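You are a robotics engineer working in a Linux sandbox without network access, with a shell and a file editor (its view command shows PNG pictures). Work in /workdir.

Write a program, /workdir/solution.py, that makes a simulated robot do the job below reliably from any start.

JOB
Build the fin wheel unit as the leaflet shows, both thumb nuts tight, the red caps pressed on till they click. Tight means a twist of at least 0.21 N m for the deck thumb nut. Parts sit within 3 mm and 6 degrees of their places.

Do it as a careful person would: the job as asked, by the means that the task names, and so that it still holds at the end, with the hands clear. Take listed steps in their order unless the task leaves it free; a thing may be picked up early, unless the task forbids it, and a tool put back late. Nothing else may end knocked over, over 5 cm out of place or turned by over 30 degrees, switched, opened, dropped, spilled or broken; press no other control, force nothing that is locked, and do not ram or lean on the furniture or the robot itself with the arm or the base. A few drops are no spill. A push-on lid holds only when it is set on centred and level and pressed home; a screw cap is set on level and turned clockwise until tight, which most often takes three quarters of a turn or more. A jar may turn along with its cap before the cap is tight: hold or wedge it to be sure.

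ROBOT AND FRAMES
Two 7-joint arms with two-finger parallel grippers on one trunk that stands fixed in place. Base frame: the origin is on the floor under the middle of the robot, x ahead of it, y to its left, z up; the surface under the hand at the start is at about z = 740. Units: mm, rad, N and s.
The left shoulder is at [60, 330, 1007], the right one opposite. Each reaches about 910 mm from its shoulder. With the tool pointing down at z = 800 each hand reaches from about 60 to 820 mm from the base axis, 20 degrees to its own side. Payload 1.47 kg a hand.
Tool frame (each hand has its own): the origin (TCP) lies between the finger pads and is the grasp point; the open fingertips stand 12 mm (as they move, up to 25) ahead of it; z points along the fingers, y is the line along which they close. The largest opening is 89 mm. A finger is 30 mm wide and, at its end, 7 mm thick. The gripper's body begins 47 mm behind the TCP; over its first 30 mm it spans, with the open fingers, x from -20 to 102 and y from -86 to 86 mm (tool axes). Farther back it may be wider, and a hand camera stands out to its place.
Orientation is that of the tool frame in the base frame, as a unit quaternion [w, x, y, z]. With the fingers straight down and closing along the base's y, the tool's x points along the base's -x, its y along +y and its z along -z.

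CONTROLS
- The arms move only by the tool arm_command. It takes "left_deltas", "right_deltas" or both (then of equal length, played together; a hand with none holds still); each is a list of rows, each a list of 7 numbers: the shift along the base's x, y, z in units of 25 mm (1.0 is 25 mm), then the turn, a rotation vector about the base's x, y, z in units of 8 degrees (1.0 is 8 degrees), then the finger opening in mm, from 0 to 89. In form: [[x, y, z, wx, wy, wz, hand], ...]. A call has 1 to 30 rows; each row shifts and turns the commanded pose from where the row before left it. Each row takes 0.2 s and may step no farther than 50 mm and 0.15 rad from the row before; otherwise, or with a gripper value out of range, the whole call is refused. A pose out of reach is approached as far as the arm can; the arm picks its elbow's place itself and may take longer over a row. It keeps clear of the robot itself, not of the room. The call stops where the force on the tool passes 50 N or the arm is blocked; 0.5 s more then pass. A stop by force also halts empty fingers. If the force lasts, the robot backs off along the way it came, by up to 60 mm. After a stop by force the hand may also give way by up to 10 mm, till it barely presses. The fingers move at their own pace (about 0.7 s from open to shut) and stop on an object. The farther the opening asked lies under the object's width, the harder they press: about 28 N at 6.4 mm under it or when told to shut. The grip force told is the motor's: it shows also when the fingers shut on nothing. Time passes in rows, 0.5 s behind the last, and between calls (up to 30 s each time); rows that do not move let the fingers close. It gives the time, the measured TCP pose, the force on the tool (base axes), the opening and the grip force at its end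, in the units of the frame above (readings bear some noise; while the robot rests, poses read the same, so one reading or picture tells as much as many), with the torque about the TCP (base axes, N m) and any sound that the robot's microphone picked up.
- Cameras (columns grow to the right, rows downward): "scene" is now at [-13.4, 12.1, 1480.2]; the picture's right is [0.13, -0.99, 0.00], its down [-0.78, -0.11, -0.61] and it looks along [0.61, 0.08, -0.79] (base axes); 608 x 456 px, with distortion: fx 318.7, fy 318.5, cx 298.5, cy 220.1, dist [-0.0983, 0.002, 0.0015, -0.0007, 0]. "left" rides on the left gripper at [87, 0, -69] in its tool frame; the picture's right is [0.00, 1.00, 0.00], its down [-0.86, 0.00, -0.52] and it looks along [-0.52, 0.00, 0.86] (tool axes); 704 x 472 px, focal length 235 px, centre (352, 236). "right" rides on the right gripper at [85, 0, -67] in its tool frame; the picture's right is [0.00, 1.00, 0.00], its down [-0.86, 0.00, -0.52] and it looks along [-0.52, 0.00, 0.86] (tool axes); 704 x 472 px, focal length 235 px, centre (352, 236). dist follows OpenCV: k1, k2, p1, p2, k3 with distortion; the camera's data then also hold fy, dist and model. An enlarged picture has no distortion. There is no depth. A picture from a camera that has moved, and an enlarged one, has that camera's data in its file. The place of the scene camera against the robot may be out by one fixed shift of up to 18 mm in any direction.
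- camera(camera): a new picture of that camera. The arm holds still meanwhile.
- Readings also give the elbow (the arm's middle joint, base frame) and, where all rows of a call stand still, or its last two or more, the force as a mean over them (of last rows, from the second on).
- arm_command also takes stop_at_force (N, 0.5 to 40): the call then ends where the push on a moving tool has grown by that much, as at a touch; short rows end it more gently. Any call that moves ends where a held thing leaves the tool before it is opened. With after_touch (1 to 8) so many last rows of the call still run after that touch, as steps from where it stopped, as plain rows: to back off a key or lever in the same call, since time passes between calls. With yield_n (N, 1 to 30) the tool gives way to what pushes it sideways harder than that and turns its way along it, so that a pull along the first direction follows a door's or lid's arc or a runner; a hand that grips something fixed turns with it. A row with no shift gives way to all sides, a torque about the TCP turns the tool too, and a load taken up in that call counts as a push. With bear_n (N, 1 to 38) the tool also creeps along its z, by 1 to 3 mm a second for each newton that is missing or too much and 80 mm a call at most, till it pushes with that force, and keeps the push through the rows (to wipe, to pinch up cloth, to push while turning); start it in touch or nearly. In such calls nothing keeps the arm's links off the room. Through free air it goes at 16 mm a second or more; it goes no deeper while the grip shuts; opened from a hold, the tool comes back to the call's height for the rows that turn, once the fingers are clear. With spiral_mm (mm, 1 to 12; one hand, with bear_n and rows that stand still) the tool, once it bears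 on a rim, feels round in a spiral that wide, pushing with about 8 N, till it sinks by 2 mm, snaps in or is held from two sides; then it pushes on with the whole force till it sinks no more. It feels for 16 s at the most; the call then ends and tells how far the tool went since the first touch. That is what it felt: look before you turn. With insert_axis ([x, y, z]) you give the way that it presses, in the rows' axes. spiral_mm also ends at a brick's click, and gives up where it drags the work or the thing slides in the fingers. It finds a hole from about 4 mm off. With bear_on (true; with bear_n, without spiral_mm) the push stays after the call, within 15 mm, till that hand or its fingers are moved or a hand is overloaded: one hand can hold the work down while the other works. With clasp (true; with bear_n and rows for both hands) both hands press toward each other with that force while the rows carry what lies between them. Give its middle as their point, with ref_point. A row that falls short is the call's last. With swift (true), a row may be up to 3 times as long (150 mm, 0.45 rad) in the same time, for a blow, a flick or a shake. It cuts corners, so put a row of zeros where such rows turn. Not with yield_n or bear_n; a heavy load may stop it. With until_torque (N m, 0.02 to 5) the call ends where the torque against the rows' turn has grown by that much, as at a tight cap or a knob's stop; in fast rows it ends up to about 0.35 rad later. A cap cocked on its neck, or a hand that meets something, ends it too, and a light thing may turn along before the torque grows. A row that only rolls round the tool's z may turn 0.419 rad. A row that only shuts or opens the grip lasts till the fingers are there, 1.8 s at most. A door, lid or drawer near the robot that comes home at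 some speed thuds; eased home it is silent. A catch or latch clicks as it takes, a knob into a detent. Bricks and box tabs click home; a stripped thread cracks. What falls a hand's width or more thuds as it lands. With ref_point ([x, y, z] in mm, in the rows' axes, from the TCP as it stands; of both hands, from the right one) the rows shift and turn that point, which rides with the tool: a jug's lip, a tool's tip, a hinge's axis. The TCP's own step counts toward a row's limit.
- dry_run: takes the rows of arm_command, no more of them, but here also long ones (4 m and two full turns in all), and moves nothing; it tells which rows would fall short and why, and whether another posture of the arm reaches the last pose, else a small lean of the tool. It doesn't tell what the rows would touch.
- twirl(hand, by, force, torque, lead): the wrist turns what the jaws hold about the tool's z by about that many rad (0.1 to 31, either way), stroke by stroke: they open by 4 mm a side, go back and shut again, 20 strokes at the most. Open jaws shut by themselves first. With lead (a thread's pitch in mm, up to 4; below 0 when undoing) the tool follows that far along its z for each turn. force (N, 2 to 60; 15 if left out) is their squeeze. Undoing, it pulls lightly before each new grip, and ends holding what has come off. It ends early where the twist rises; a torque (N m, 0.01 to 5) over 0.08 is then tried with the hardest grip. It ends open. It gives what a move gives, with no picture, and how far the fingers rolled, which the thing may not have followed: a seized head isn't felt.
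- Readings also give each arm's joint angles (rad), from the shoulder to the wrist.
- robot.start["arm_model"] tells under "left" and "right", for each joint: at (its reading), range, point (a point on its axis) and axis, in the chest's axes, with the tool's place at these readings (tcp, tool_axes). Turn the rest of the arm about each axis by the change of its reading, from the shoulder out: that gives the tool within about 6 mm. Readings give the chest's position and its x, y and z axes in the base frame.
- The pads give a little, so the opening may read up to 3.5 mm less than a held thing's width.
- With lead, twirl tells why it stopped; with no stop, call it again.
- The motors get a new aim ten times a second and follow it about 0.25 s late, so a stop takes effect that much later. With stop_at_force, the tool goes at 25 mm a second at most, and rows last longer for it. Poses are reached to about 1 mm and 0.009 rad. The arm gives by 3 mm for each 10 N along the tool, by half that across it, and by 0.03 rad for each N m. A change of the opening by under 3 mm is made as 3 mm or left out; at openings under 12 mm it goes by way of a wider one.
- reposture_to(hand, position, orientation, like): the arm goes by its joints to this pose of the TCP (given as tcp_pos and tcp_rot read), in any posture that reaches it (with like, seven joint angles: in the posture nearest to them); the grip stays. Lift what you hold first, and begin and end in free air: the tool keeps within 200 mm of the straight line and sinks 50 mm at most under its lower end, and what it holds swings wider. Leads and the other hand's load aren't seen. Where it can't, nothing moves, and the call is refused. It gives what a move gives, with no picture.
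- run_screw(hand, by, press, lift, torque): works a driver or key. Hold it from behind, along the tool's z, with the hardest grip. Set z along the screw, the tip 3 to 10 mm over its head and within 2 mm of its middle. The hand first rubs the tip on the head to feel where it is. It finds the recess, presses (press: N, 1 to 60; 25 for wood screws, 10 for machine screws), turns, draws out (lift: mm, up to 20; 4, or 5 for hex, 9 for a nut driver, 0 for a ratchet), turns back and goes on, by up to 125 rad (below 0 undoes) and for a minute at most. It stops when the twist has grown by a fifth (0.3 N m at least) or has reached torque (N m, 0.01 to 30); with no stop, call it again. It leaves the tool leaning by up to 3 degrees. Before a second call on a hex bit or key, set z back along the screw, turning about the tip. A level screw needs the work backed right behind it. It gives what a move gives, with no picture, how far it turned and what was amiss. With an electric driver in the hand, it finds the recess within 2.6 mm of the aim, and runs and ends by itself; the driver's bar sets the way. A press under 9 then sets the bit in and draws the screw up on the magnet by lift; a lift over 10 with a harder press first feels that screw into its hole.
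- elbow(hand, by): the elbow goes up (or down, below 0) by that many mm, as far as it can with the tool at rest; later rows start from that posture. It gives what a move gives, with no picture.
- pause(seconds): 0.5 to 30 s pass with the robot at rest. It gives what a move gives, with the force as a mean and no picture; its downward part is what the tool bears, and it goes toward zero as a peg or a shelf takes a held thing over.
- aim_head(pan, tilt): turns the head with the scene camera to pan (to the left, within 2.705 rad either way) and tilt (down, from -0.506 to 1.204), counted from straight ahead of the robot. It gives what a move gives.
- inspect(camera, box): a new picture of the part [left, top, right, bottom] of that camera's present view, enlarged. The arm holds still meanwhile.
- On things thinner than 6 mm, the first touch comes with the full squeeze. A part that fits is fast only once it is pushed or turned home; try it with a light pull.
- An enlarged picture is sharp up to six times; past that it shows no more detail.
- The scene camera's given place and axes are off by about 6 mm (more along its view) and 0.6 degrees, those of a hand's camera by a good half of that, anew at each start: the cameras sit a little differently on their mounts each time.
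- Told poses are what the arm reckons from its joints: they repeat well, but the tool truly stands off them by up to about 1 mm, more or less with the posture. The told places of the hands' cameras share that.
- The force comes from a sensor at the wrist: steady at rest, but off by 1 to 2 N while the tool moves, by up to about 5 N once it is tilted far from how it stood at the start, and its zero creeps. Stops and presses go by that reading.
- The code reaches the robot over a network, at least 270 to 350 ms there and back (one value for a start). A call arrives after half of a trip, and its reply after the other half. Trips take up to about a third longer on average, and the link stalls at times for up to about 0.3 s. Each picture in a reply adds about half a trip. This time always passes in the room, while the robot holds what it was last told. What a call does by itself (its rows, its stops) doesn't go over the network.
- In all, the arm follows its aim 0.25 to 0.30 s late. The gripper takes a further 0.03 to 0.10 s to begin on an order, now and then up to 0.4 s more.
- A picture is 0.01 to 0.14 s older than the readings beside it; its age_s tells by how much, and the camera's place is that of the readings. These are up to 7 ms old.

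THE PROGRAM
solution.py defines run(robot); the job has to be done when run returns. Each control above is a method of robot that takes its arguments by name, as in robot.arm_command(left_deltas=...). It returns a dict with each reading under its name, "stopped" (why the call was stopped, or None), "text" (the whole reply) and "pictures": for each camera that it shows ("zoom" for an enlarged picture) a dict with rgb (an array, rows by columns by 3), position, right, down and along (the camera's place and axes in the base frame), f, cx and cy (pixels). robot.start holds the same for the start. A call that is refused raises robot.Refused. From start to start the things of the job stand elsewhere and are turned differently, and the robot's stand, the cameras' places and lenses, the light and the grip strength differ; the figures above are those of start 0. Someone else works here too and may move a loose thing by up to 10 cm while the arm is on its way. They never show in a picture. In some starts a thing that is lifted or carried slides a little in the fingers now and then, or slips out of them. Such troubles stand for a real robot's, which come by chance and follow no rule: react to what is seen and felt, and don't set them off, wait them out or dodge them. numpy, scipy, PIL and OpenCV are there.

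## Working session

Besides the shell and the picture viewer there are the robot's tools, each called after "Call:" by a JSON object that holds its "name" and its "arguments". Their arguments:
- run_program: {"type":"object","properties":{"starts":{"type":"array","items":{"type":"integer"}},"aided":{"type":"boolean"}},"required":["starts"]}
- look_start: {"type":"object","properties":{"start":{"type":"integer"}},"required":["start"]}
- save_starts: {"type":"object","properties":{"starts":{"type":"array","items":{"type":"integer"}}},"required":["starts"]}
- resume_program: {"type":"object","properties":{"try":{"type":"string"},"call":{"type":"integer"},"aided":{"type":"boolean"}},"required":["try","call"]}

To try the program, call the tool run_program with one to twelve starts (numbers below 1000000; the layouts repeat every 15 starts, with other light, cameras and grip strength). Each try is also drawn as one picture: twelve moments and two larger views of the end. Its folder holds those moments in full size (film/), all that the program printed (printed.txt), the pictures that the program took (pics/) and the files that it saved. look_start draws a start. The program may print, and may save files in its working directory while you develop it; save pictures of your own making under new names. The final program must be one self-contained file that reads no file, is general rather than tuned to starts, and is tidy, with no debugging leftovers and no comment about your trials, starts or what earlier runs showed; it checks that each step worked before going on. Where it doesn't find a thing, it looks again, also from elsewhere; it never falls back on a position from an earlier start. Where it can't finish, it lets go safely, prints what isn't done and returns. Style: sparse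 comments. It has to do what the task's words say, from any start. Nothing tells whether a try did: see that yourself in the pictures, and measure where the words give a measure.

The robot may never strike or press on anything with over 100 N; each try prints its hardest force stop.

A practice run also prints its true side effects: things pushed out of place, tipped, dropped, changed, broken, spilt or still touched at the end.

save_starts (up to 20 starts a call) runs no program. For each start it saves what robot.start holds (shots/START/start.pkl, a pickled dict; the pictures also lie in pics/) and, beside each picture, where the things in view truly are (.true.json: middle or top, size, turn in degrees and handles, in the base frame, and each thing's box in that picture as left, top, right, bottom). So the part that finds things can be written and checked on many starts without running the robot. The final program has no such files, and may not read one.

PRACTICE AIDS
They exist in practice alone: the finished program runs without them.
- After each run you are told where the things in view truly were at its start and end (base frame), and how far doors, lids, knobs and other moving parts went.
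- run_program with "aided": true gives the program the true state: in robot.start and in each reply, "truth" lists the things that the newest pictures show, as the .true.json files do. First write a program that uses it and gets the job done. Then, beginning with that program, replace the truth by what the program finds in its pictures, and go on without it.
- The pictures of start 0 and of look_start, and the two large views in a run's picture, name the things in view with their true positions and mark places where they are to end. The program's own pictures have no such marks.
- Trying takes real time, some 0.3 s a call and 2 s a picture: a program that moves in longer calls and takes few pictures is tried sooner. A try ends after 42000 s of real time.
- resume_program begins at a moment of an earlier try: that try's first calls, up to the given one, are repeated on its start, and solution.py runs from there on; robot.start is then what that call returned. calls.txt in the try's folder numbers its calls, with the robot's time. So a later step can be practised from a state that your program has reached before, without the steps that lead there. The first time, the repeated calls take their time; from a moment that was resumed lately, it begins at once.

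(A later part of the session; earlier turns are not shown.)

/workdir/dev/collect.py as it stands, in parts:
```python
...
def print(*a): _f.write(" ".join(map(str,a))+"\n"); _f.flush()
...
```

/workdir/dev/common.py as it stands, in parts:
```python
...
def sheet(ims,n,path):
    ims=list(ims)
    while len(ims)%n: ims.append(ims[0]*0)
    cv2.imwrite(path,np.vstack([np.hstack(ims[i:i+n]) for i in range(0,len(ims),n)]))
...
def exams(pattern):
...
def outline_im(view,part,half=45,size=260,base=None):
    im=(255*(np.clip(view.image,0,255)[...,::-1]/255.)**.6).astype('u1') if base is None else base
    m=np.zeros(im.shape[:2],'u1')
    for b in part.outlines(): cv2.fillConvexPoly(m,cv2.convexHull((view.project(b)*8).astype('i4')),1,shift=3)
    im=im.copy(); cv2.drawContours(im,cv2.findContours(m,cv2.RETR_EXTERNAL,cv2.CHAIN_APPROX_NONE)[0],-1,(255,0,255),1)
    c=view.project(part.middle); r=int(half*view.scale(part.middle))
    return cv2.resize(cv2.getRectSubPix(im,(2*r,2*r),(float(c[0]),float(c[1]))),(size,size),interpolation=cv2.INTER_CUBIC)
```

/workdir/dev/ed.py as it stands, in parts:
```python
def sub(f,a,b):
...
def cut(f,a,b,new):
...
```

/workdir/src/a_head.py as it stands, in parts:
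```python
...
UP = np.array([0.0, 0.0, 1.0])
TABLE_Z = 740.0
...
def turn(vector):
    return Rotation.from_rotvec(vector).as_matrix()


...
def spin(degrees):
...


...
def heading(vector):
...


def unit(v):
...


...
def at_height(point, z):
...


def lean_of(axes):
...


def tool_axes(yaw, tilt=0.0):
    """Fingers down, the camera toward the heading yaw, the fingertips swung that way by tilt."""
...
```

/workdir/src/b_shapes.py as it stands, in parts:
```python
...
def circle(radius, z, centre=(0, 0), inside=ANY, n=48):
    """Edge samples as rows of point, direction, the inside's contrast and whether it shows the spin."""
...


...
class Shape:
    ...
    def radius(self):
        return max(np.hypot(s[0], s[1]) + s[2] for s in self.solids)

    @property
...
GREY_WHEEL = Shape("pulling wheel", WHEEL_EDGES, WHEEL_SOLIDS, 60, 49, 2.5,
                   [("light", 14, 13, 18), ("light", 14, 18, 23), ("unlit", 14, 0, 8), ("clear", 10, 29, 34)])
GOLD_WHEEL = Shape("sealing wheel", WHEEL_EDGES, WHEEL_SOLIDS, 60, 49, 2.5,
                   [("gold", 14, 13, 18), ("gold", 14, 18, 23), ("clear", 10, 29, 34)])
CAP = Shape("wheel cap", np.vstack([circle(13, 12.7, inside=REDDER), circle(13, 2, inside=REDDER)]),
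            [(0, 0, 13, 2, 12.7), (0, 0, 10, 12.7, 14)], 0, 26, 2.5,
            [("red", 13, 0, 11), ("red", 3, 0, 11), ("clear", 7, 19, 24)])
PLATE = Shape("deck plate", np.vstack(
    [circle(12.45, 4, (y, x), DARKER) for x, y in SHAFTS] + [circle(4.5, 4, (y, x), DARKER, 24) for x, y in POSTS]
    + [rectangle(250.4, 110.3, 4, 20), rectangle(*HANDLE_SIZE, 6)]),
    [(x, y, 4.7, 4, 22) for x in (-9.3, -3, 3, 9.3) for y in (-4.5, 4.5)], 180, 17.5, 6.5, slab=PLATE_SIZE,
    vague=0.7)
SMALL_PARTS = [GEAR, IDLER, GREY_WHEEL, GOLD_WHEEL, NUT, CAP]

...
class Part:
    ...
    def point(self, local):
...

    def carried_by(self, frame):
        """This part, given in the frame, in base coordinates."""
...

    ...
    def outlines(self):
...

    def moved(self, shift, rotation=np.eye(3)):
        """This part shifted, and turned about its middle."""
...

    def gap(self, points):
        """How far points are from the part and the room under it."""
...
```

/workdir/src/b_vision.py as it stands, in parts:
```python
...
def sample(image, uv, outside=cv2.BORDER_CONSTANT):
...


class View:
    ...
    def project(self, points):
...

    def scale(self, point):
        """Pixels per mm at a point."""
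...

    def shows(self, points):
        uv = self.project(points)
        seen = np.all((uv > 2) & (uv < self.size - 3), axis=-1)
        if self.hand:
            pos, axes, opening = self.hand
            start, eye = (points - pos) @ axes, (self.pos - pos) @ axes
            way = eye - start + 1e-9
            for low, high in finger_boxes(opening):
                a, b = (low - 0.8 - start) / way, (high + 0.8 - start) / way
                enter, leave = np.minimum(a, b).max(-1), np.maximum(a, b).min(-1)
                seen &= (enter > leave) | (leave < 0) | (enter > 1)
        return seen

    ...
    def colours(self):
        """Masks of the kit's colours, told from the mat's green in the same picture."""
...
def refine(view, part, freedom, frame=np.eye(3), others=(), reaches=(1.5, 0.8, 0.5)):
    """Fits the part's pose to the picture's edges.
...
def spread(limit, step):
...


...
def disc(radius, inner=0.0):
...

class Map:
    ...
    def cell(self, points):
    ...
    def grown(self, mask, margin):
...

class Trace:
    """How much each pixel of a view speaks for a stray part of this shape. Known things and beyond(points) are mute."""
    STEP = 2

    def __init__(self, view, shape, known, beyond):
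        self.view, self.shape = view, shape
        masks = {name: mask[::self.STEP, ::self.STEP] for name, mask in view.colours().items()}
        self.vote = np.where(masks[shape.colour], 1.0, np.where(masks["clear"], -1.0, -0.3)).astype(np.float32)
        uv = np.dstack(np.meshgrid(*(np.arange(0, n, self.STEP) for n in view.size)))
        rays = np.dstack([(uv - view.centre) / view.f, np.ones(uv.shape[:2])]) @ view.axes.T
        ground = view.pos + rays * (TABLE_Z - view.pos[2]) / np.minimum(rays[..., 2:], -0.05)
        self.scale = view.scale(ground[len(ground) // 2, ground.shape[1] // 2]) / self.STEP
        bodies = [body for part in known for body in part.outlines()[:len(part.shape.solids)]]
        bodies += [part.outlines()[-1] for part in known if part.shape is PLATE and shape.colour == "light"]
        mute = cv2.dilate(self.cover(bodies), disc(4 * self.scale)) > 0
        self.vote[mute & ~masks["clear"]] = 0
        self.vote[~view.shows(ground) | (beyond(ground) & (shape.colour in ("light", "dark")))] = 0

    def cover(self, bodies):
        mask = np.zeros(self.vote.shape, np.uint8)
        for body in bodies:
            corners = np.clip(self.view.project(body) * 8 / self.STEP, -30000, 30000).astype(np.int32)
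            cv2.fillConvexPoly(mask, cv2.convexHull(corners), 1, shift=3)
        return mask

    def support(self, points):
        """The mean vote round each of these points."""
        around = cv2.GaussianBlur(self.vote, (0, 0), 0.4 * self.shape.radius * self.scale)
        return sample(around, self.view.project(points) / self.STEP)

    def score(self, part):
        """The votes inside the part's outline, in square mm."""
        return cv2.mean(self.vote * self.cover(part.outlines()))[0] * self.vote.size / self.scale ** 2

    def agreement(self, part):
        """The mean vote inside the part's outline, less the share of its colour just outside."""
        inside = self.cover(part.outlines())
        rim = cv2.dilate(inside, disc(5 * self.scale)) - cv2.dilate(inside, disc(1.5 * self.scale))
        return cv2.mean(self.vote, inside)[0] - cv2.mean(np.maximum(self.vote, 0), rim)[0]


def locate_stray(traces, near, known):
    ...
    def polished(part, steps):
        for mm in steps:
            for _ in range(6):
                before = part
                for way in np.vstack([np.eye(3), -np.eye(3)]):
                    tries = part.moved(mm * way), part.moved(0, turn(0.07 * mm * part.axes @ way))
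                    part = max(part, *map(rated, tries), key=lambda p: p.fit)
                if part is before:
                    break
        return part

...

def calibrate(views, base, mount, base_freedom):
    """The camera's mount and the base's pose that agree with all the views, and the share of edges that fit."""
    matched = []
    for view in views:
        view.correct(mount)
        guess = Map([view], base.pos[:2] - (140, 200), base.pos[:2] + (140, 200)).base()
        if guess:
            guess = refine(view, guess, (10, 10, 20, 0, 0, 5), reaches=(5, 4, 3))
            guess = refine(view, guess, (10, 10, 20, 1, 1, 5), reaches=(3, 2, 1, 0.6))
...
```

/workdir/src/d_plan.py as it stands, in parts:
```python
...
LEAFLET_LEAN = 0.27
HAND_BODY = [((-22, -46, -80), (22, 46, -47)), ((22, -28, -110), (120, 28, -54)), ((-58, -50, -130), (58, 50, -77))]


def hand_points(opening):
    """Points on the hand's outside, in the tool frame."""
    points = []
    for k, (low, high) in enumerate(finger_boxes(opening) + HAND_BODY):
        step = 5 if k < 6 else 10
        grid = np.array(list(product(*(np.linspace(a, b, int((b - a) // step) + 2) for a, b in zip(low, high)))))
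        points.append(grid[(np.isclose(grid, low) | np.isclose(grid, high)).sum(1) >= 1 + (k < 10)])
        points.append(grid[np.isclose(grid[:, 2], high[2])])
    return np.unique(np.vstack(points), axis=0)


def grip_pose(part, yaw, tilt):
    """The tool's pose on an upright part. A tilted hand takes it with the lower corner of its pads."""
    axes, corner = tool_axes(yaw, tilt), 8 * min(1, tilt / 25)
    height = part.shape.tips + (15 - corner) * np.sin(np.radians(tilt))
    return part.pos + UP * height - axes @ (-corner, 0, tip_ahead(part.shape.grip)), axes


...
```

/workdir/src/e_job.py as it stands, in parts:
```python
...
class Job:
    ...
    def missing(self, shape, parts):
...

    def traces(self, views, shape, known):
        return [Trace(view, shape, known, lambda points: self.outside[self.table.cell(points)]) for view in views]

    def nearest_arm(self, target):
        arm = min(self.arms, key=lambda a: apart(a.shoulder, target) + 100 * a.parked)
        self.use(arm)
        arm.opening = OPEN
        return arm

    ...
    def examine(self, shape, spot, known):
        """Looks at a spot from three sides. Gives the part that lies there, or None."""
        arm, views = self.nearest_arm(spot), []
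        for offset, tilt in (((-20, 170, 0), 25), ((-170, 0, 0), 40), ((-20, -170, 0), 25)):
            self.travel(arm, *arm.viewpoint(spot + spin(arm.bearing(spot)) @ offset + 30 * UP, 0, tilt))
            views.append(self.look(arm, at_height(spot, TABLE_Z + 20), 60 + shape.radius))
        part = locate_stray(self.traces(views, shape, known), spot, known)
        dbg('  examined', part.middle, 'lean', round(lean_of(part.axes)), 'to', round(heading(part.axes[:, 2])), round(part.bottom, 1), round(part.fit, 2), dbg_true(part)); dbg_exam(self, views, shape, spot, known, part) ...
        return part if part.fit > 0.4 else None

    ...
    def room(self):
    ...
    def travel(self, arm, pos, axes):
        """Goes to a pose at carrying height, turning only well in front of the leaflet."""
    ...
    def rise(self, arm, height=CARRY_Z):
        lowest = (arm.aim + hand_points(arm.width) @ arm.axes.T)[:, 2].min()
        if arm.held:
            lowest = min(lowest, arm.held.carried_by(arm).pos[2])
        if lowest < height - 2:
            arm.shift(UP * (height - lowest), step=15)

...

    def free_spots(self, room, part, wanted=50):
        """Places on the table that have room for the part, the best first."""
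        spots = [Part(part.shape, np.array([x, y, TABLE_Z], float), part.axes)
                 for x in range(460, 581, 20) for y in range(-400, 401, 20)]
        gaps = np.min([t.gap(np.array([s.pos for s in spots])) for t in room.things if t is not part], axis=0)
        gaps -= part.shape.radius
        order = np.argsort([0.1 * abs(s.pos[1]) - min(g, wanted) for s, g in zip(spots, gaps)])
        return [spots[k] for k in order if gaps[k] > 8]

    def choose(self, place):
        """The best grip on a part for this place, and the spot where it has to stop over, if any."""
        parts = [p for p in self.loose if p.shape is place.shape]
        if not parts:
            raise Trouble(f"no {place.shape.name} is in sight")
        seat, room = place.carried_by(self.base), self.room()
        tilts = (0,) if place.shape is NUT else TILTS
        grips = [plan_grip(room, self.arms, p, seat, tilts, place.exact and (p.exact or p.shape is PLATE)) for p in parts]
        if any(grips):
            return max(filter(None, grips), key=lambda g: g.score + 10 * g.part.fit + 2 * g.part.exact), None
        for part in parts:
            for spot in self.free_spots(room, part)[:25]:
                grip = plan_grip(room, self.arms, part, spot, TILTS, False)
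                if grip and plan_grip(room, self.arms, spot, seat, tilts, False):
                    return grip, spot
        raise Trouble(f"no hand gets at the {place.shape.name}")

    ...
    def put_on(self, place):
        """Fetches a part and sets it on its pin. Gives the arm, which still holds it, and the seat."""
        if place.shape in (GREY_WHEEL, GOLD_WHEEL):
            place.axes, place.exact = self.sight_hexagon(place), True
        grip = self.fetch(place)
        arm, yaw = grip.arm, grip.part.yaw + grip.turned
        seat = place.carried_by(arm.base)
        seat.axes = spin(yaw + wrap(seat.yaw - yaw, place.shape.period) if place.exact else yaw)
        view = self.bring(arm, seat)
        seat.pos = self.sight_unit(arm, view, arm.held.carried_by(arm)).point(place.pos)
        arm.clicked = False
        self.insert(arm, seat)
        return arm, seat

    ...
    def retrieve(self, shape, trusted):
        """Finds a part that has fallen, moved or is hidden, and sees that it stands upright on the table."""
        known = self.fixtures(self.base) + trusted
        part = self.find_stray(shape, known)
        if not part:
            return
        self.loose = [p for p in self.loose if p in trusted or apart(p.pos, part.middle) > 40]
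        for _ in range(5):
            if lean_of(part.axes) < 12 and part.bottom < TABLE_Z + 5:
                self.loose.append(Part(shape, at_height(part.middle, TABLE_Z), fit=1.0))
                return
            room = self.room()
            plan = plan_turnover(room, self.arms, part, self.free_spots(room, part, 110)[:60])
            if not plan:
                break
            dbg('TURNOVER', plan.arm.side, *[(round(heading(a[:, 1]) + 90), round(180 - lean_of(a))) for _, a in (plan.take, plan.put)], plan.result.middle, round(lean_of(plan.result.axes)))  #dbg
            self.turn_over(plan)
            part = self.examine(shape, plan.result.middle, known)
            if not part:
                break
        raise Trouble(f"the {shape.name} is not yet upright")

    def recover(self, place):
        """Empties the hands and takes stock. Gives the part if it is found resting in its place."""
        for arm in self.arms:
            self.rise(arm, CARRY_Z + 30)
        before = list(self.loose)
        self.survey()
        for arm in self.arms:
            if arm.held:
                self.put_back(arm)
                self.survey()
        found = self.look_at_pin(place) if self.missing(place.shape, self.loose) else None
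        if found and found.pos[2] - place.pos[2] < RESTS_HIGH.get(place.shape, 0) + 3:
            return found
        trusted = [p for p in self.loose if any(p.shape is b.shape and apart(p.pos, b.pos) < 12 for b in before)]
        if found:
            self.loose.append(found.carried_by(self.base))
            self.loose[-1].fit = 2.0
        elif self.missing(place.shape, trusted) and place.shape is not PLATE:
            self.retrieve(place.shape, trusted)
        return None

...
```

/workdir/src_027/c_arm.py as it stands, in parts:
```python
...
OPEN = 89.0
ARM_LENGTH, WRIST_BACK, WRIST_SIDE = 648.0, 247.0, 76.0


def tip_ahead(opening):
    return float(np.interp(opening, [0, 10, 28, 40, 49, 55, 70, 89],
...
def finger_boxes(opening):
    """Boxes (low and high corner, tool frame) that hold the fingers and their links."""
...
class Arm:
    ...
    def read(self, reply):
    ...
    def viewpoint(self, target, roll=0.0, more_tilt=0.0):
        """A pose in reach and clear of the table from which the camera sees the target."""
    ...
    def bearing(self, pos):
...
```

View /workdir/dev/o.png

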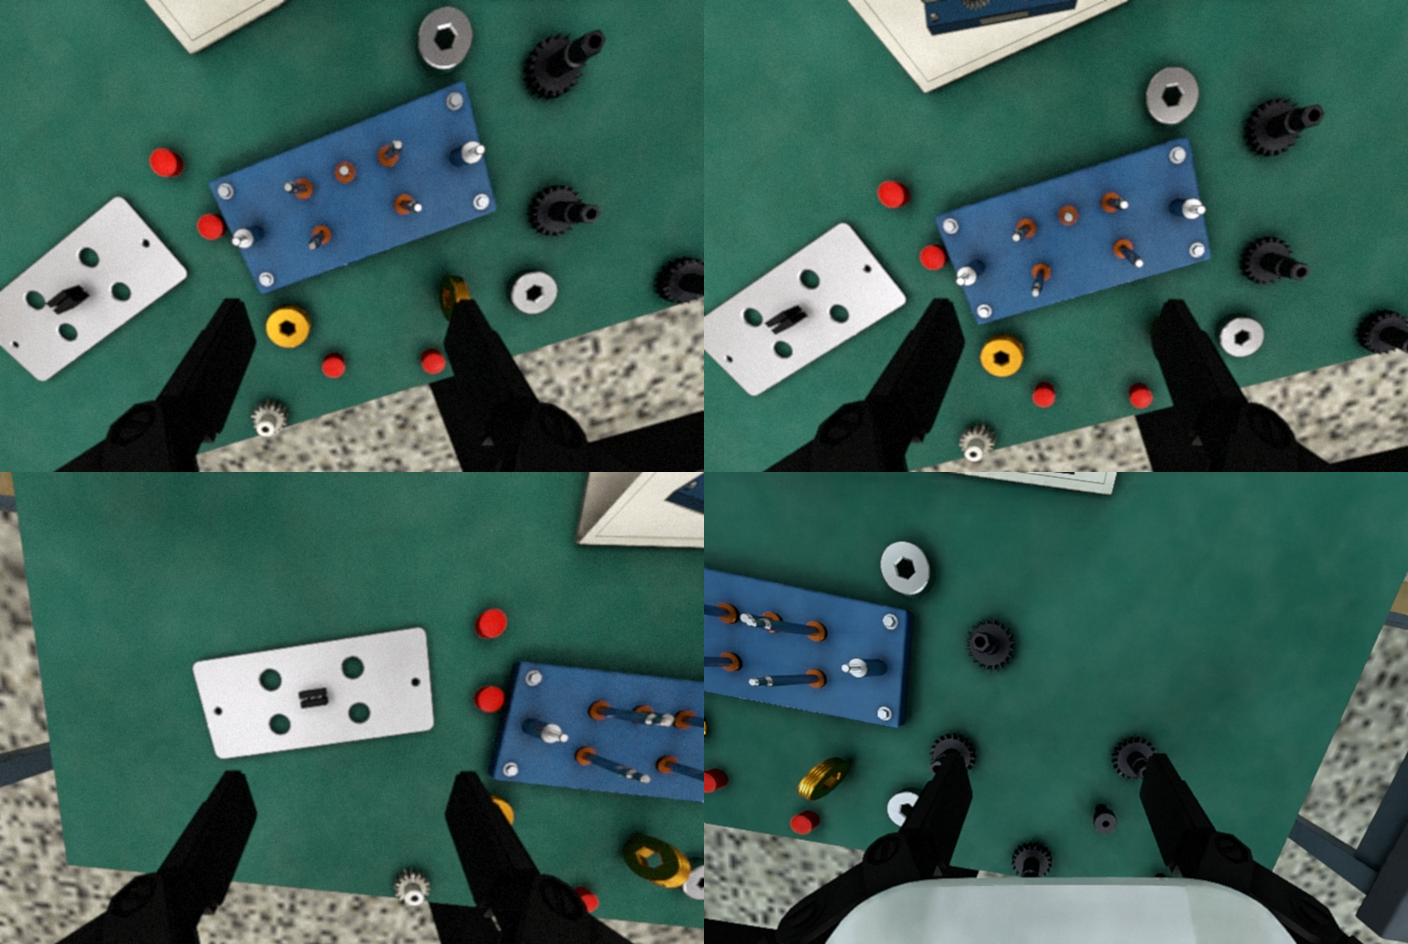

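```bash
cd /workdir && cat > /tmp/e3.py <<'EOF'
exec(open('/workdir/dev/ed.py').read())
sub('d_plan.py','HAND_BODY = [((-22, -46, -80), (22, 46, -47)), ((22, -28, -110), (120, 28, -54)), ((-58, -50, -130), (58, 50, -77))]\n','')
sub('c_arm.py','ARM_LENGTH, WRIST_BACK, WRIST_SIDE = 648.0, 247.0, 76.0\n','''ARM_LENGTH, WRIST_BACK, WRIST_SIDE = 648.0, 247.0, 76.0
PALM, LENS_BRACKET, FLANGE = np.array([((-22, -46, -80), (22, 46, -47)), ((22, -28, -110), (120, 28, -54)),
                                       ((-58, -50, -130), (58, 50, -77))])
''')
sub('d_plan.py','finger_boxes(opening) + HAND_BODY','finger_boxes(opening) + [PALM, LENS_BRACKET, FLANGE]')
sub('b_vision.py','for low, high in finger_boxes(opening):','for low, high in finger_boxes(opening) + [PALM * (1.2, 1.2, 1)]:')
sub('b_shapes.py','SMALL_PARTS = ','WHEELS = (GREY_WHEEL, GOLD_WHEEL)\nSMALL_PARTS = ')
sub('e_job.py','place.shape in (GREY_WHEEL, GOLD_WHEEL)','place.shape in WHEELS')
sub('b_shapes.py','''        return max(np.hypot(s[0], s[1]) + s[2] for s in self.solids)
''','''        return max(np.hypot(*body[:, :2].T).max() for body in self.bodies)
''')
cut('b_vision.py','class Trace:','def calibrate(views','''class Trace:
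    """How much each pixel of a view speaks for a stray part of this shape. Known things and beyond(points) are mute."""
    STEP = 2

    def __init__(self, view, shape, known, beyond):
        self.view, self.shape = view, shape
        masks = {name: mask[::self.STEP, ::self.STEP] for name, mask in view.colours().items()}
        self.vote = np.where(masks[shape.colour], 1.0, np.where(masks["clear"], -1.0, -0.3)).astype(np.float32)
        uv = np.dstack(np.meshgrid(*(np.arange(0, n, self.STEP) for n in view.size)))
        rays = np.dstack([(uv - view.centre) / view.f, np.ones(uv.shape[:2])]) @ view.axes.T
        ground = view.pos + rays * (TABLE_Z - view.pos[2]) / np.minimum(rays[..., 2:], -0.05)
        self.scale = view.scale(ground[len(ground) // 2, ground.shape[1] // 2]) / self.STEP
        bodies = [body for part in known for body in part.outlines()[:len(part.shape.solids)]]
        bodies += [part.outlines()[-1] for part in known if part.shape is PLATE and shape.colour == "light"]
        mute = cv2.dilate(self.cover(bodies), disc(4 * self.scale)) > 0
        mute |= beyond(ground) & (shape.colour in ("light", "dark"))
        self.vote[(mute & ~masks["clear"]) | ~view.shows(ground)] = 0

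    def cover(self, bodies):
        mask = np.zeros(self.vote.shape, np.uint8)
        for body in bodies:
            corners = np.clip(self.view.project(body) * 8 / self.STEP, -30000, 30000).astype(np.int32)
            cv2.fillConvexPoly(mask, cv2.convexHull(corners), 1, shift=3)
        return mask

    def coloured(self, part):
        """The part's outline, less a wheel's face where that mirrors the table."""
        mask = self.cover(part.outlines())
        if self.shape in WHEELS:
            ray, axis = unit(part.middle - self.view.pos), part.axes[:, 2]
            if (ray - 2 * (ray @ axis) * axis)[2] < 0.05:
                mask[self.cover([part.point(circle(23.5, self.shape.height * (ray @ axis < 0), n=24)[:, :3])]) > 0] = 0
        return mask

    def support(self, points):
        """The mean vote round each of these points."""
        around = cv2.GaussianBlur(self.vote, (0, 0), 0.3 * self.shape.radius * self.scale)
        return sample(around, self.view.project(points) / self.STEP)

    def score(self, part):
        """The votes for the part, in square mm."""
        return cv2.sumElems(self.vote * self.coloured(part))[0] / self.scale ** 2

    def agreement(self, part):
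        """The mean vote on the part, less the share of its colour just outside."""
        outline = self.cover(part.outlines())
        rim = cv2.dilate(outline, disc(5 * self.scale)) - cv2.dilate(outline, disc(1.5 * self.scale))
        return cv2.mean(self.vote, self.coloured(part))[0] - cv2.mean(np.maximum(self.vote, 0), rim)[0]


def hole_below(views, cap):
    """Above zero if the cap's dark hole is seen in its underside rather than in its top."""
    evidence = 0.0
    for view, (height, sign) in product(views, ((0, 1), (CAP.height - 0.7, -1))):
        facing = -sign * unit(view.pos - cap.middle) @ cap.axes[:, 2]
        spots = [cap.point([circle(r, height)[:, :3] for r in radii]) for radii in ((1, 2, 3, 4), (7, 8, 9))]
        middle, ring = (sample(view.image[..., 0], view.project(points)) + 1 for points in spots)
        evidence += sign * max(facing - 0.1, 0) * np.clip(0.7 - np.percentile(middle, 5) / np.median(ring), -0.2, 0.4)
    return evidence


def locate_stray(traces, near, known):
    """The pose of a part that lies anyhow near a point, from its outline in several views."""
    shape, views = traces[0].shape, [trace.view for trace in traces]
    cells = at_height(near, TABLE_Z) + np.array(list(product(spread(60, 4), spread(60, 4), np.arange(6, 95, 4))))
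    cells = cells[np.min([thing.gap(cells) for thing in known], axis=0) > 0]
    middle = cells[np.argmax(sum(trace.support(cells[None])[0] for trace in traces) - 0.002 * cells[:, 2])]

    def rated(part):
        part.pos[2] += max(TABLE_Z - part.bottom, 0)
        part.fit = sum(trace.score(part) for trace in traces)
        return part

    def polished(part, steps):
        for mm in steps:
            for _ in range(8):
                before = part
                for way in np.vstack([np.eye(3), -np.eye(3)]):
                    tries = part.moved(mm * way), part.moved(0, turn(1.3 * mm / shape.radius * part.axes @ way))
                    part = max(part, *map(rated, tries), key=lambda p: p.fit)
                if part is before:
                    break
        return part

    if shape is PLATE:
        turns, steps = [spin(yaw) for yaw in range(0, 180, 20)], [12, 4]
    else:
        leans = [(0, 0), (180, 0), *product((45, 90, 135), range(0, 360, 45))]
        turns, steps = [spin(way) @ turn([0, np.radians(lean), 0]) for lean, way in leans], [4]
    start = Part(shape, middle - UP * shape.height / 2)
    rough = sorted((polished(rated(start.moved(0, rotation)), steps) for rotation in turns), key=lambda p: -p.fit)
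    best = max((polished(part, [2, 1, 0.5]) for part in rough[:6]), key=lambda p: p.fit)
    if (shape is CAP and hole_below(views, best) < 0) or (shape in WHEELS and lean_of(best.axes) > 90):
        best = best.moved(0, turn(np.pi * best.axes[:, 0]))
    if shape is PLATE:
        best = max((refine(view, best, (3, 3, 3, 3, 3, 3), reaches=(4, 2, 1, 0.6)) for view in views), key=lambda p: p.fit)
    best.fit = float(np.mean([trace.agreement(best) for trace in traces]))
    return best


''')
cut('e_job.py','    def traces(self','    def nearest_arm(self','''    def traces(self, views, shape, known):
        beyond = self.table.grown(self.outside, 20)
        return [Trace(view, shape, known, lambda points: beyond[self.table.cell(points)]) for view in views]

''')
sub('e_job.py','''        for offset, tilt in (((-20, 170, 0), 25), ((-170, 0, 0), 40), ((-20, -170, 0), 25)):
            self.travel(arm, *arm.viewpoint(spot + spin(arm.bearing(spot)) @ offset + 30 * UP, 0, tilt))
''','''        for x, y, tilt in ((-20, 170, 5), (90, 0, 0) if spot[0] < 680 else (-170, 0, 40), (-20, -170, 5)):
            self.travel(arm, *arm.viewpoint(np.array([min(spot[0] + x, 780), spot[1] + y, TABLE_Z + 50]), 0, tilt))
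''')
sub('e_job.py','''        elif self.missing(place.shape, trusted) and place.shape is not PLATE:''','''        elif self.missing(place.shape, trusted):''')
sub('e_job.py','''        for _ in range(5):
            if lean_of(part.axes) < 12 and part.bottom < TABLE_Z + 5:
                self.loose.append(Part(shape, at_height(part.middle, TABLE_Z), fit=1.0))
                return
''','''        for _ in range(6):
            flat = lean_of(part.axes) < (1.5 if shape is PLATE else 12) and part.bottom < TABLE_Z + 4
            if flat or shape is PLATE:
                self.loose.append(Part(shape, at_height(part.middle, TABLE_Z), spin(part.yaw)) if flat else part)
                self.loose[-1].fit = 1.0
                return
''')
sub('e_job.py','''        gaps -= part.shape.radius
''','''        gaps -= part.shape.radius
        gaps[[self.table.grown(self.outside, part.shape.radius + 40)[self.table.cell(np.array([s.pos for s in spots]))]][0]] = 0
''')
cut('e_job.py','    def free_spots(self','    def choose(self','''    def free_spots(self, room, part, wanted=50):
        """Places on the table that have room for the part, the best first."""
        spots = np.array(list(product(range(460, 581, 20), range(-400, 401, 20), [TABLE_Z])))
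        spots = spots[~self.table.grown(self.outside, min(part.shape.radius, 60) + 40)[self.table.cell(spots)]]
        gaps = np.min([t.gap(spots) for t in room.things if t is not part], axis=0) - part.shape.radius
        order = np.argsort(0.1 * abs(spots[:, 1]) - np.minimum(gaps, wanted))
        return [Part(part.shape, spots[k], part.axes) for k in order if gaps[k] > 8]

''')
sub('d_plan.py','''    """The tool's pose on an upright part. A tilted hand takes it with the lower corner of its pads."""
    axes, corner = tool_axes(yaw, tilt), 8 * min(1, tilt / 25)
    height = part.shape.tips + (15 - corner) * np.sin(np.radians(tilt))
    return part.pos + UP * height - axes @ (-corner, 0, tip_ahead(part.shape.grip)), axes''','''    """The tool's pose on a standing part. A tilted hand takes it with the lower corner of its pads."""
    axes, corner = part.axes @ tool_axes(yaw - part.yaw, tilt), 8 * min(1, tilt / 25)
    height = part.shape.tips + (15 - corner) * np.sin(np.radians(tilt))
    return part.point(UP * height) - axes @ (-corner, 0, tip_ahead(part.shape.grip)), axes''')
sub('e_job.py','lowest = min(lowest, arm.held.carried_by(arm).pos[2])','lowest = min(lowest, arm.held.carried_by(arm).bottom)')
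EOF
python3 /tmp/e3.py; grep -n "\.radius" src/*.py | cut -c1-170; cat > /tmp/t.py <<'EOF'
exec(open('/workdir/dev/common.py').read())
E=list(exams(sys.argv[1])); ks=eval(sys.argv[2]) if len(sys.argv)>2 else range(len(E))
rows=[]
for k in ks:
    d=E[k]; t=time.time()
    out=d['beyond']; bey=lambda p: np.any([out(p+o) for o in ([0,0,0],[-20,0,0],[20,0,0])],axis=0)
    p=locate_stray([Trace(v,d['shape'],d['known'],bey) for v in d['views']],d['spot'],d['known'])
    n={'thumb nut':'deck thumb nut'}.get(d['name'],d['name']); c=[x for x in d['truth'] if x['name']==n]
    tr=min(c,key=lambda x:np.linalg.norm(p.middle-x['centre'])) if c else dict(centre=[0,0,0],tilt=-1)
    print(k,d['name'],'fit %.2f lean %d/%d'%(p.fit,lean_of(p.axes),tr['tilt']),np.round(p.middle-tr['centre']),'to',round(heading(p.axes[:,2])),'%.0fs'%(time.time()-t), round(hole_below(d['views'],p),2) if d['shape'] is CAP else '')
    rows+=[outline_im(v,p,d['shape'].radius+16,200) for v in d['views']]
sheet(rows,9,'/workdir/dev/o.png')
EOF
cp /tmp/t.py dev/exam.py; python3 dev/exam.py '029*' '[0,1,2,3,4,5,6,11,13,15,17,18,19,20,21,22,23,25,28,35,39]'
```

```text
src/b_vision.py:358:                score[off < 1.5 * shape.radius] = 0
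src/b_vision.py:361:            if all(apart(part.pos, k.pos) > 0.85 * (part.shape.radius + k.shape.radius) for k in kept):
src/b_vision.py:402:        around = cv2.GaussianBlur(self.vote, (0, 0), 0.3 * self.shape.radius * self.scale)
src/b_vision.py:444:                    tries = part.moved(mm * way), part.moved(0, turn(1.3 * mm / shape.radius * part.axes @ way))
src/e_job.py:139:            views.append(self.look(arm, at_height(spot, TABLE_Z + 20), 60 + shape.radius))
src/e_job.py:166:        view = self.look(arm, part.middle, 60 + part.shape.radius)
src/e_job.py:409:        spots = spots[~self.table.grown(self.outside, min(part.shape.radius, 60) + 40)[self.table.cell(spots)]]
src/e_job.py:410:        gaps = np.min([t.gap(spots) for t in room.things if t is not part], axis=0) - part.shape.radius
src/e_job.py:528:            if all(t.gap(spot.pos) > spot.shape.radius + 2 for t in room.things):
0 wheel cap fit 0.91 lean 92/90 [-1.  2.  1.] to -111 1s 0.18
1 wheel cap fit 0.92 lean 174/180 [-1.  0.  2.] to 50 1s 0.82
2 wheel cap fit 0.88 lean 86/90 [-2. -0.  0.] to 146 1s 0.1
3 wheel cap fit 0.91 lean 178/180 [-1.  0.  0.] to 127 1s 0.84
4 wheel cap fit 0.93 lean 86/90 [0. 0. 0.] to 149 1s 0.11
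5 wheel cap fit 0.92 lean 4/0 [-2.  0.  1.] to -115 1s 0.42
6 wheel cap fit 0.92 lean 2/0 [-1.  0.  0.] to -34 1s 0.41
11 thumb nut fit 0.72 lean 74/72 [-1.  1.  1.] to -121 1s 
13 drive gear fit 0.75 lean 115/118 [ 0.  3. -0.] to 56 1s 
15 idler gear fit 0.79 lean 92/90 [-1.  2.  0.] to 117 1s 
17 sealing wheel fit 0.66 lean 82/90 [-2. -2.  0.] to -117 2s 
18 sealing wheel fit 0.68 lean 88/90 [ 1.  0. -0.] to -114 2s 
19 sealing wheel fit 0.66 lean 88/90 [ 1.  2. -0.] to 71 2s 
20 sealing wheel fit 0.81 lean 2/180 [-1.  0.  1.] to -9 1s 
21 pulling wheel fit 0.51 lean 89/90 [-1.  2. -0.] to 57 2s 
22 pulling wheel fit 0.00 lean 0/90 [ -76. -153.  -18.] to 0 1s 
23 pulling wheel fit 0.59 lean 86/90 [-1.  3. -0.] to 61 2s 
25 pulling wheel fit -0.07 lean 22/90 [132. -63.  -9.] to -26 2s 
28 pulling wheel fit 0.00 lean 0/90 [-94. 375. -18.] to 0 1s 
35 pulling wheel fit 0.00 lean 0/90 [-102.  503.  -18.] to 0 1s 
39 pulling wheel fit 0.53 lean 85/90 [-2. -1.  1.] to -125 2s 
```

```bash
cd /workdir && ls && wc -l src/*.py && cat src/a_head.py src/b_shapes.py
```

```text
dev
pics
runs
shots
solution.py
src
src_017
src_027
start0
   63 src/a_head.py
  156 src/b_shapes.py
  497 src/b_vision.py
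  189 src/c_arm.py
  145 src/d_plan.py
  586 src/e_job.py
 1636 total
"""Builds the fin wheel unit: idler, drive gears, deck plate, thumb nuts, wheels and caps.

Lengths are in mm. A pose is a position and a 3 x 3 matrix whose columns are its axes.
A part's origin is the middle of its underside.
"""
from dataclasses import dataclass, field
from functools import cached_property
from itertools import product

import cv2
import numpy as np
from scipy.spatial.transform import Rotation

UP = np.array([0.0, 0.0, 1.0])
TABLE_Z = 740.0


class Trouble(Exception):
    """A step went wrong, or things are not as they were seen."""


# ---------------------------------------------------------------- geometry

def turn(vector):
    return Rotation.from_rotvec(vector).as_matrix()


def turn_of(matrix):
    return Rotation.from_matrix(matrix).as_rotvec()


def spin(degrees):
    return turn(UP * np.radians(degrees))


def wrap(angle, period=360.0):
    return (angle + period / 2) % period - period / 2


def heading(vector):
    return np.degrees(np.arctan2(vector[1], vector[0]))


def unit(v):
    return v / np.maximum(np.linalg.norm(v, axis=-1, keepdims=True), 1e-9)


def apart(a, b):
    return float(np.hypot(a[0] - b[0], a[1] - b[1]))


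def at_height(point, z):
    return np.array([point[0], point[1], z], float)


def lean_of(axes):
    return np.degrees(np.arccos(np.clip(axes[2, 2], -1, 1)))


def tool_axes(yaw, tilt=0.0):
    """Fingers down, the camera toward the heading yaw, the fingertips swung that way by tilt."""
    return spin(yaw) @ turn([0, -np.radians(tilt), 0]) @ np.diag([1.0, -1.0, -1.0])


# ---------------------------------------------------------------- the kit

ANY, DARKER, LIGHTER, ORANGE, REDDER = (0, 0, 0), (-0.6, -0.6, -0.6), (1, 0, 0), (1, 0, -0.5), (1, -1, 0)


def circle(radius, z, centre=(0, 0), inside=ANY, n=48):
    """Edge samples as rows of point, direction, the inside's contrast and whether it shows the spin."""
    a = np.arange(n) * 2 * np.pi / n
    c, s, o = np.cos(a), np.sin(a), np.ones(n)
    return np.column_stack([centre[0] + radius * c, centre[1] + radius * s, z * o, -s, c, 0 * o,
                            np.tile(inside, (n, 1)), 0 * o])


def polygon(corners, z, per_side, inside=ANY):
    rows = []
    for a, b in zip(corners, np.roll(corners, -1, axis=0)):
        for k in np.linspace(0.12, 0.88, per_side):
            rows.append([*(a + k * (b - a)), z, *unit(b - a), 0, *inside, 1])
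    return np.array(rows)


def hexagon(flats, z):
    a = np.radians(30 + 60 * np.arange(6))
    return polygon(flats / np.sqrt(3) * np.column_stack([np.cos(a), np.sin(a)]), z, 9)


def rectangle(length, width, z, per_side):
    return polygon(np.array([[1, 1], [-1, 1], [-1, -1], [1, -1]]) * [length / 2, width / 2], z, per_side)


@dataclass(eq=False)
class Shape:
    name: str
    edges: np.ndarray
    solids: list                  # upright cylinders: x, y, radius, bottom, top
    period: float = 0.0           # degrees after which its spin repeats
    grip: float = 0.0             # width between the pads
    tips: float = 0.0             # height of the fingertips above its underside
    looks: list = field(default_factory=list)   # rings of one colour: colour, height, inner and outer radius
    slab: tuple = ()              # length, width and thickness of a flat body
    vague: float = 0.25           # how far its edges may show from where they are listed

    @property
    def height(self):
        return max(s[4] for s in self.solids)

    @property
    def radius(self):
        return max(np.hypot(*body[:, :2].T).max() for body in self.bodies)

    @property
    def colour(self):
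        return self.looks[0][0] if self.looks else "light"

    @cached_property
    def bodies(self):
        """Corner points of the convex bodies that make it up."""
        bodies = [np.vstack([circle(radius, z, (x, y), n=24)[:, :3] for z in (bottom, top)])
                  for x, y, radius, bottom, top in self.solids]
        if self.slab:
            bodies.append(np.array(list(product((-0.5, 0.5), (-0.5, 0.5), (0, 1)))) * self.slab)
        return bodies


# The unit's frame: x away from the robot, y to its left, z = 0 on the table.
SHAFTS = [(25, 45), (25, -45), (-25, 45), (-25, -45)]
IDLER_PIN = (25, 0)
POSTS = [(0, 110), (0, -110)]
BASE_SIZE, PLATE_SIZE, HANDLE_SIZE = (140, 270, 16), (250, 110, 4), (27, 17.5, 22)
COLLAR_Z, POST_Z, NUT_Z, WHEEL_Z, CAP_Z = 20.0, 45.3, 49.5, 51.7, 66.0
IDLER_PIN_Z, STUD_Z, SHAFT_Z = 40.5, 59.0, 74.0

BASE = Shape("base", np.vstack(
    [circle(9.8, COLLAR_Z - 1, c, ORANGE, 32) for c in SHAFTS + [IDLER_PIN]]
    + [circle(2.6, SHAFT_Z, c, LIGHTER, 16) for c in SHAFTS]
    + [circle(3.05, STUD_Z, c, LIGHTER, 16) for c in POSTS]),
    [(*c, 5, 16, 66) for c in SHAFTS] + [(*c, 4, 66, SHAFT_Z - 1.4) for c in SHAFTS]
    + [(*IDLER_PIN, 5, 16, IDLER_PIN_Z)] + [(*c, 9, 16, POST_Z) for c in POSTS]
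    + [(*c, 4, POST_Z, STUD_Z - 1) for c in POSTS], slab=BASE_SIZE)
IDLER = Shape("idler gear", np.vstack([circle(5.1, 22, inside=DARKER), circle(11, 22), circle(16.9, 10)]),
              [(0, 0, 16.9, 0, 10), (0, 0, 22.5, 0, 7), (0, 0, 11, 10, 21), (0, 0, 10, 21, 22)], 0, 22, 12,
              [("light", 8, 9, 17), ("light", 22, 6, 10), ("light", 14, 5, 11), ("clear", 8, 26, 31)])
GEAR = Shape("drive gear", np.vstack([circle(5.25, 46, inside=DARKER), hexagon(15.1, 46), circle(21.9, 10, n=72)]),
             [(0, 0, 21.9, 0, 10), (0, 0, 27.5, 0, 7), (0, 0, 11, 10, 32), (0, 0, 9, 32, 45), (0, 0, 7.5, 45, 46)],
             60, 22, 14, [("dark", 8, 0, 16), ("dark", 8, 16, 24), ("dark", 43, 0, 7), ("clear", 8, 32, 37)])
GEAR_TOP = Shape("gear's top", np.vstack([hexagon(15.1, 46), circle(2.6, SHAFT_Z - COLLAR_Z, inside=LIGHTER, n=32)]),
                 GEAR.solids, 60)
NUT = Shape("thumb nut", np.vstack([circle(4.7, 30, inside=DARKER), circle(13, 30)]),
            [(0, 0, 8, 0, 18), (0, 0, 14, 18, 29), (0, 0, 13, 29, 30)], 0, 28, 14,
            [("dark", 28, 0, 12), ("dark", 20, 0, 12), ("dark", 6, 0, 6), ("clear", 24, 20, 25)])
WHEEL_EDGES = np.vstack([circle(23.7, 14, n=72), hexagon(20, 14)])
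WHEEL_SOLIDS = [(0, 0, 24.5, 0, 13), (0, 0, 23.5, 13, 14)]
GREY_WHEEL = Shape("pulling wheel", WHEEL_EDGES, WHEEL_SOLIDS, 60, 49, 2.5,
                   [("light", 14, 13, 18), ("light", 14, 18, 23), ("unlit", 14, 0, 8), ("clear", 10, 29, 34)])
GOLD_WHEEL = Shape("sealing wheel", WHEEL_EDGES, WHEEL_SOLIDS, 60, 49, 2.5,
                   [("gold", 14, 13, 18), ("gold", 14, 18, 23), ("clear", 10, 29, 34)])
CAP = Shape("wheel cap", np.vstack([circle(13, 12.7, inside=REDDER), circle(13, 2, inside=REDDER)]),
            [(0, 0, 13, 2, 12.7), (0, 0, 10, 12.7, 14)], 0, 26, 2.5,
            [("red", 13, 0, 11), ("red", 3, 0, 11), ("clear", 7, 19, 24)])
PLATE = Shape("deck plate", np.vstack(
    [circle(12.45, 4, (y, x), DARKER) for x, y in SHAFTS] + [circle(4.5, 4, (y, x), DARKER, 24) for x, y in POSTS]
    + [rectangle(250.4, 110.3, 4, 20), rectangle(*HANDLE_SIZE, 6)]),
    [(x, y, 4.7, 4, 22) for x in (-9.3, -3, 3, 9.3) for y in (-4.5, 4.5)], 180, 17.5, 6.5, slab=PLATE_SIZE,
    vague=0.7)
WHEELS = (GREY_WHEEL, GOLD_WHEEL)
SMALL_PARTS = [GEAR, IDLER, GREY_WHEEL, GOLD_WHEEL, NUT, CAP]


@dataclass(eq=False)
class Part:
    shape: Shape
    pos: np.ndarray
    axes: np.ndarray = field(default_factory=lambda: np.eye(3))
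    fit: float = 0.0
    exact: bool = False           # seen from close by

    @property
    def yaw(self):
        return heading(self.axes[:, 0])

    @property
    def middle(self):
        return self.point(UP * self.shape.height / 2)

    @property
    def bottom(self):
        return np.vstack(self.outlines())[:, 2].min()

    def point(self, local):
        return self.pos + np.asarray(local, float) @ self.axes.T

    def carried_by(self, frame):
        """This part, given in the frame, in base coordinates."""
        return Part(self.shape, frame.point(self.pos), frame.axes @ self.axes, self.fit)

    def seen_from(self, frame):
        return Part(self.shape, (self.pos - frame.pos) @ frame.axes, frame.axes.T @ self.axes, self.fit)

    def outlines(self):
        return [self.point(body) for body in self.shape.bodies]

    def moved(self, shift, rotation=np.eye(3)):
        """This part shifted, and turned about its middle."""
        axes = rotation @ self.axes
        return Part(self.shape, self.middle + shift - axes[:, 2] * self.shape.height / 2, axes)

    def gap(self, points):
        """How far points are from the part and the room under it."""
        x, y, z = np.moveaxis((points - self.pos) @ self.axes, -1, 0)
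        gaps = [(np.hypot(x - a, y - b) - radius, z - top) for a, b, radius, _, top in self.shape.solids]
        if self.shape.slab:
            length, width, thickness = self.shape.slab
            gaps.append((np.maximum(abs(x) - length / 2, abs(y) - width / 2), z - thickness))
        return np.min([np.maximum(beside, above) for beside, above in gaps], axis=0)
```

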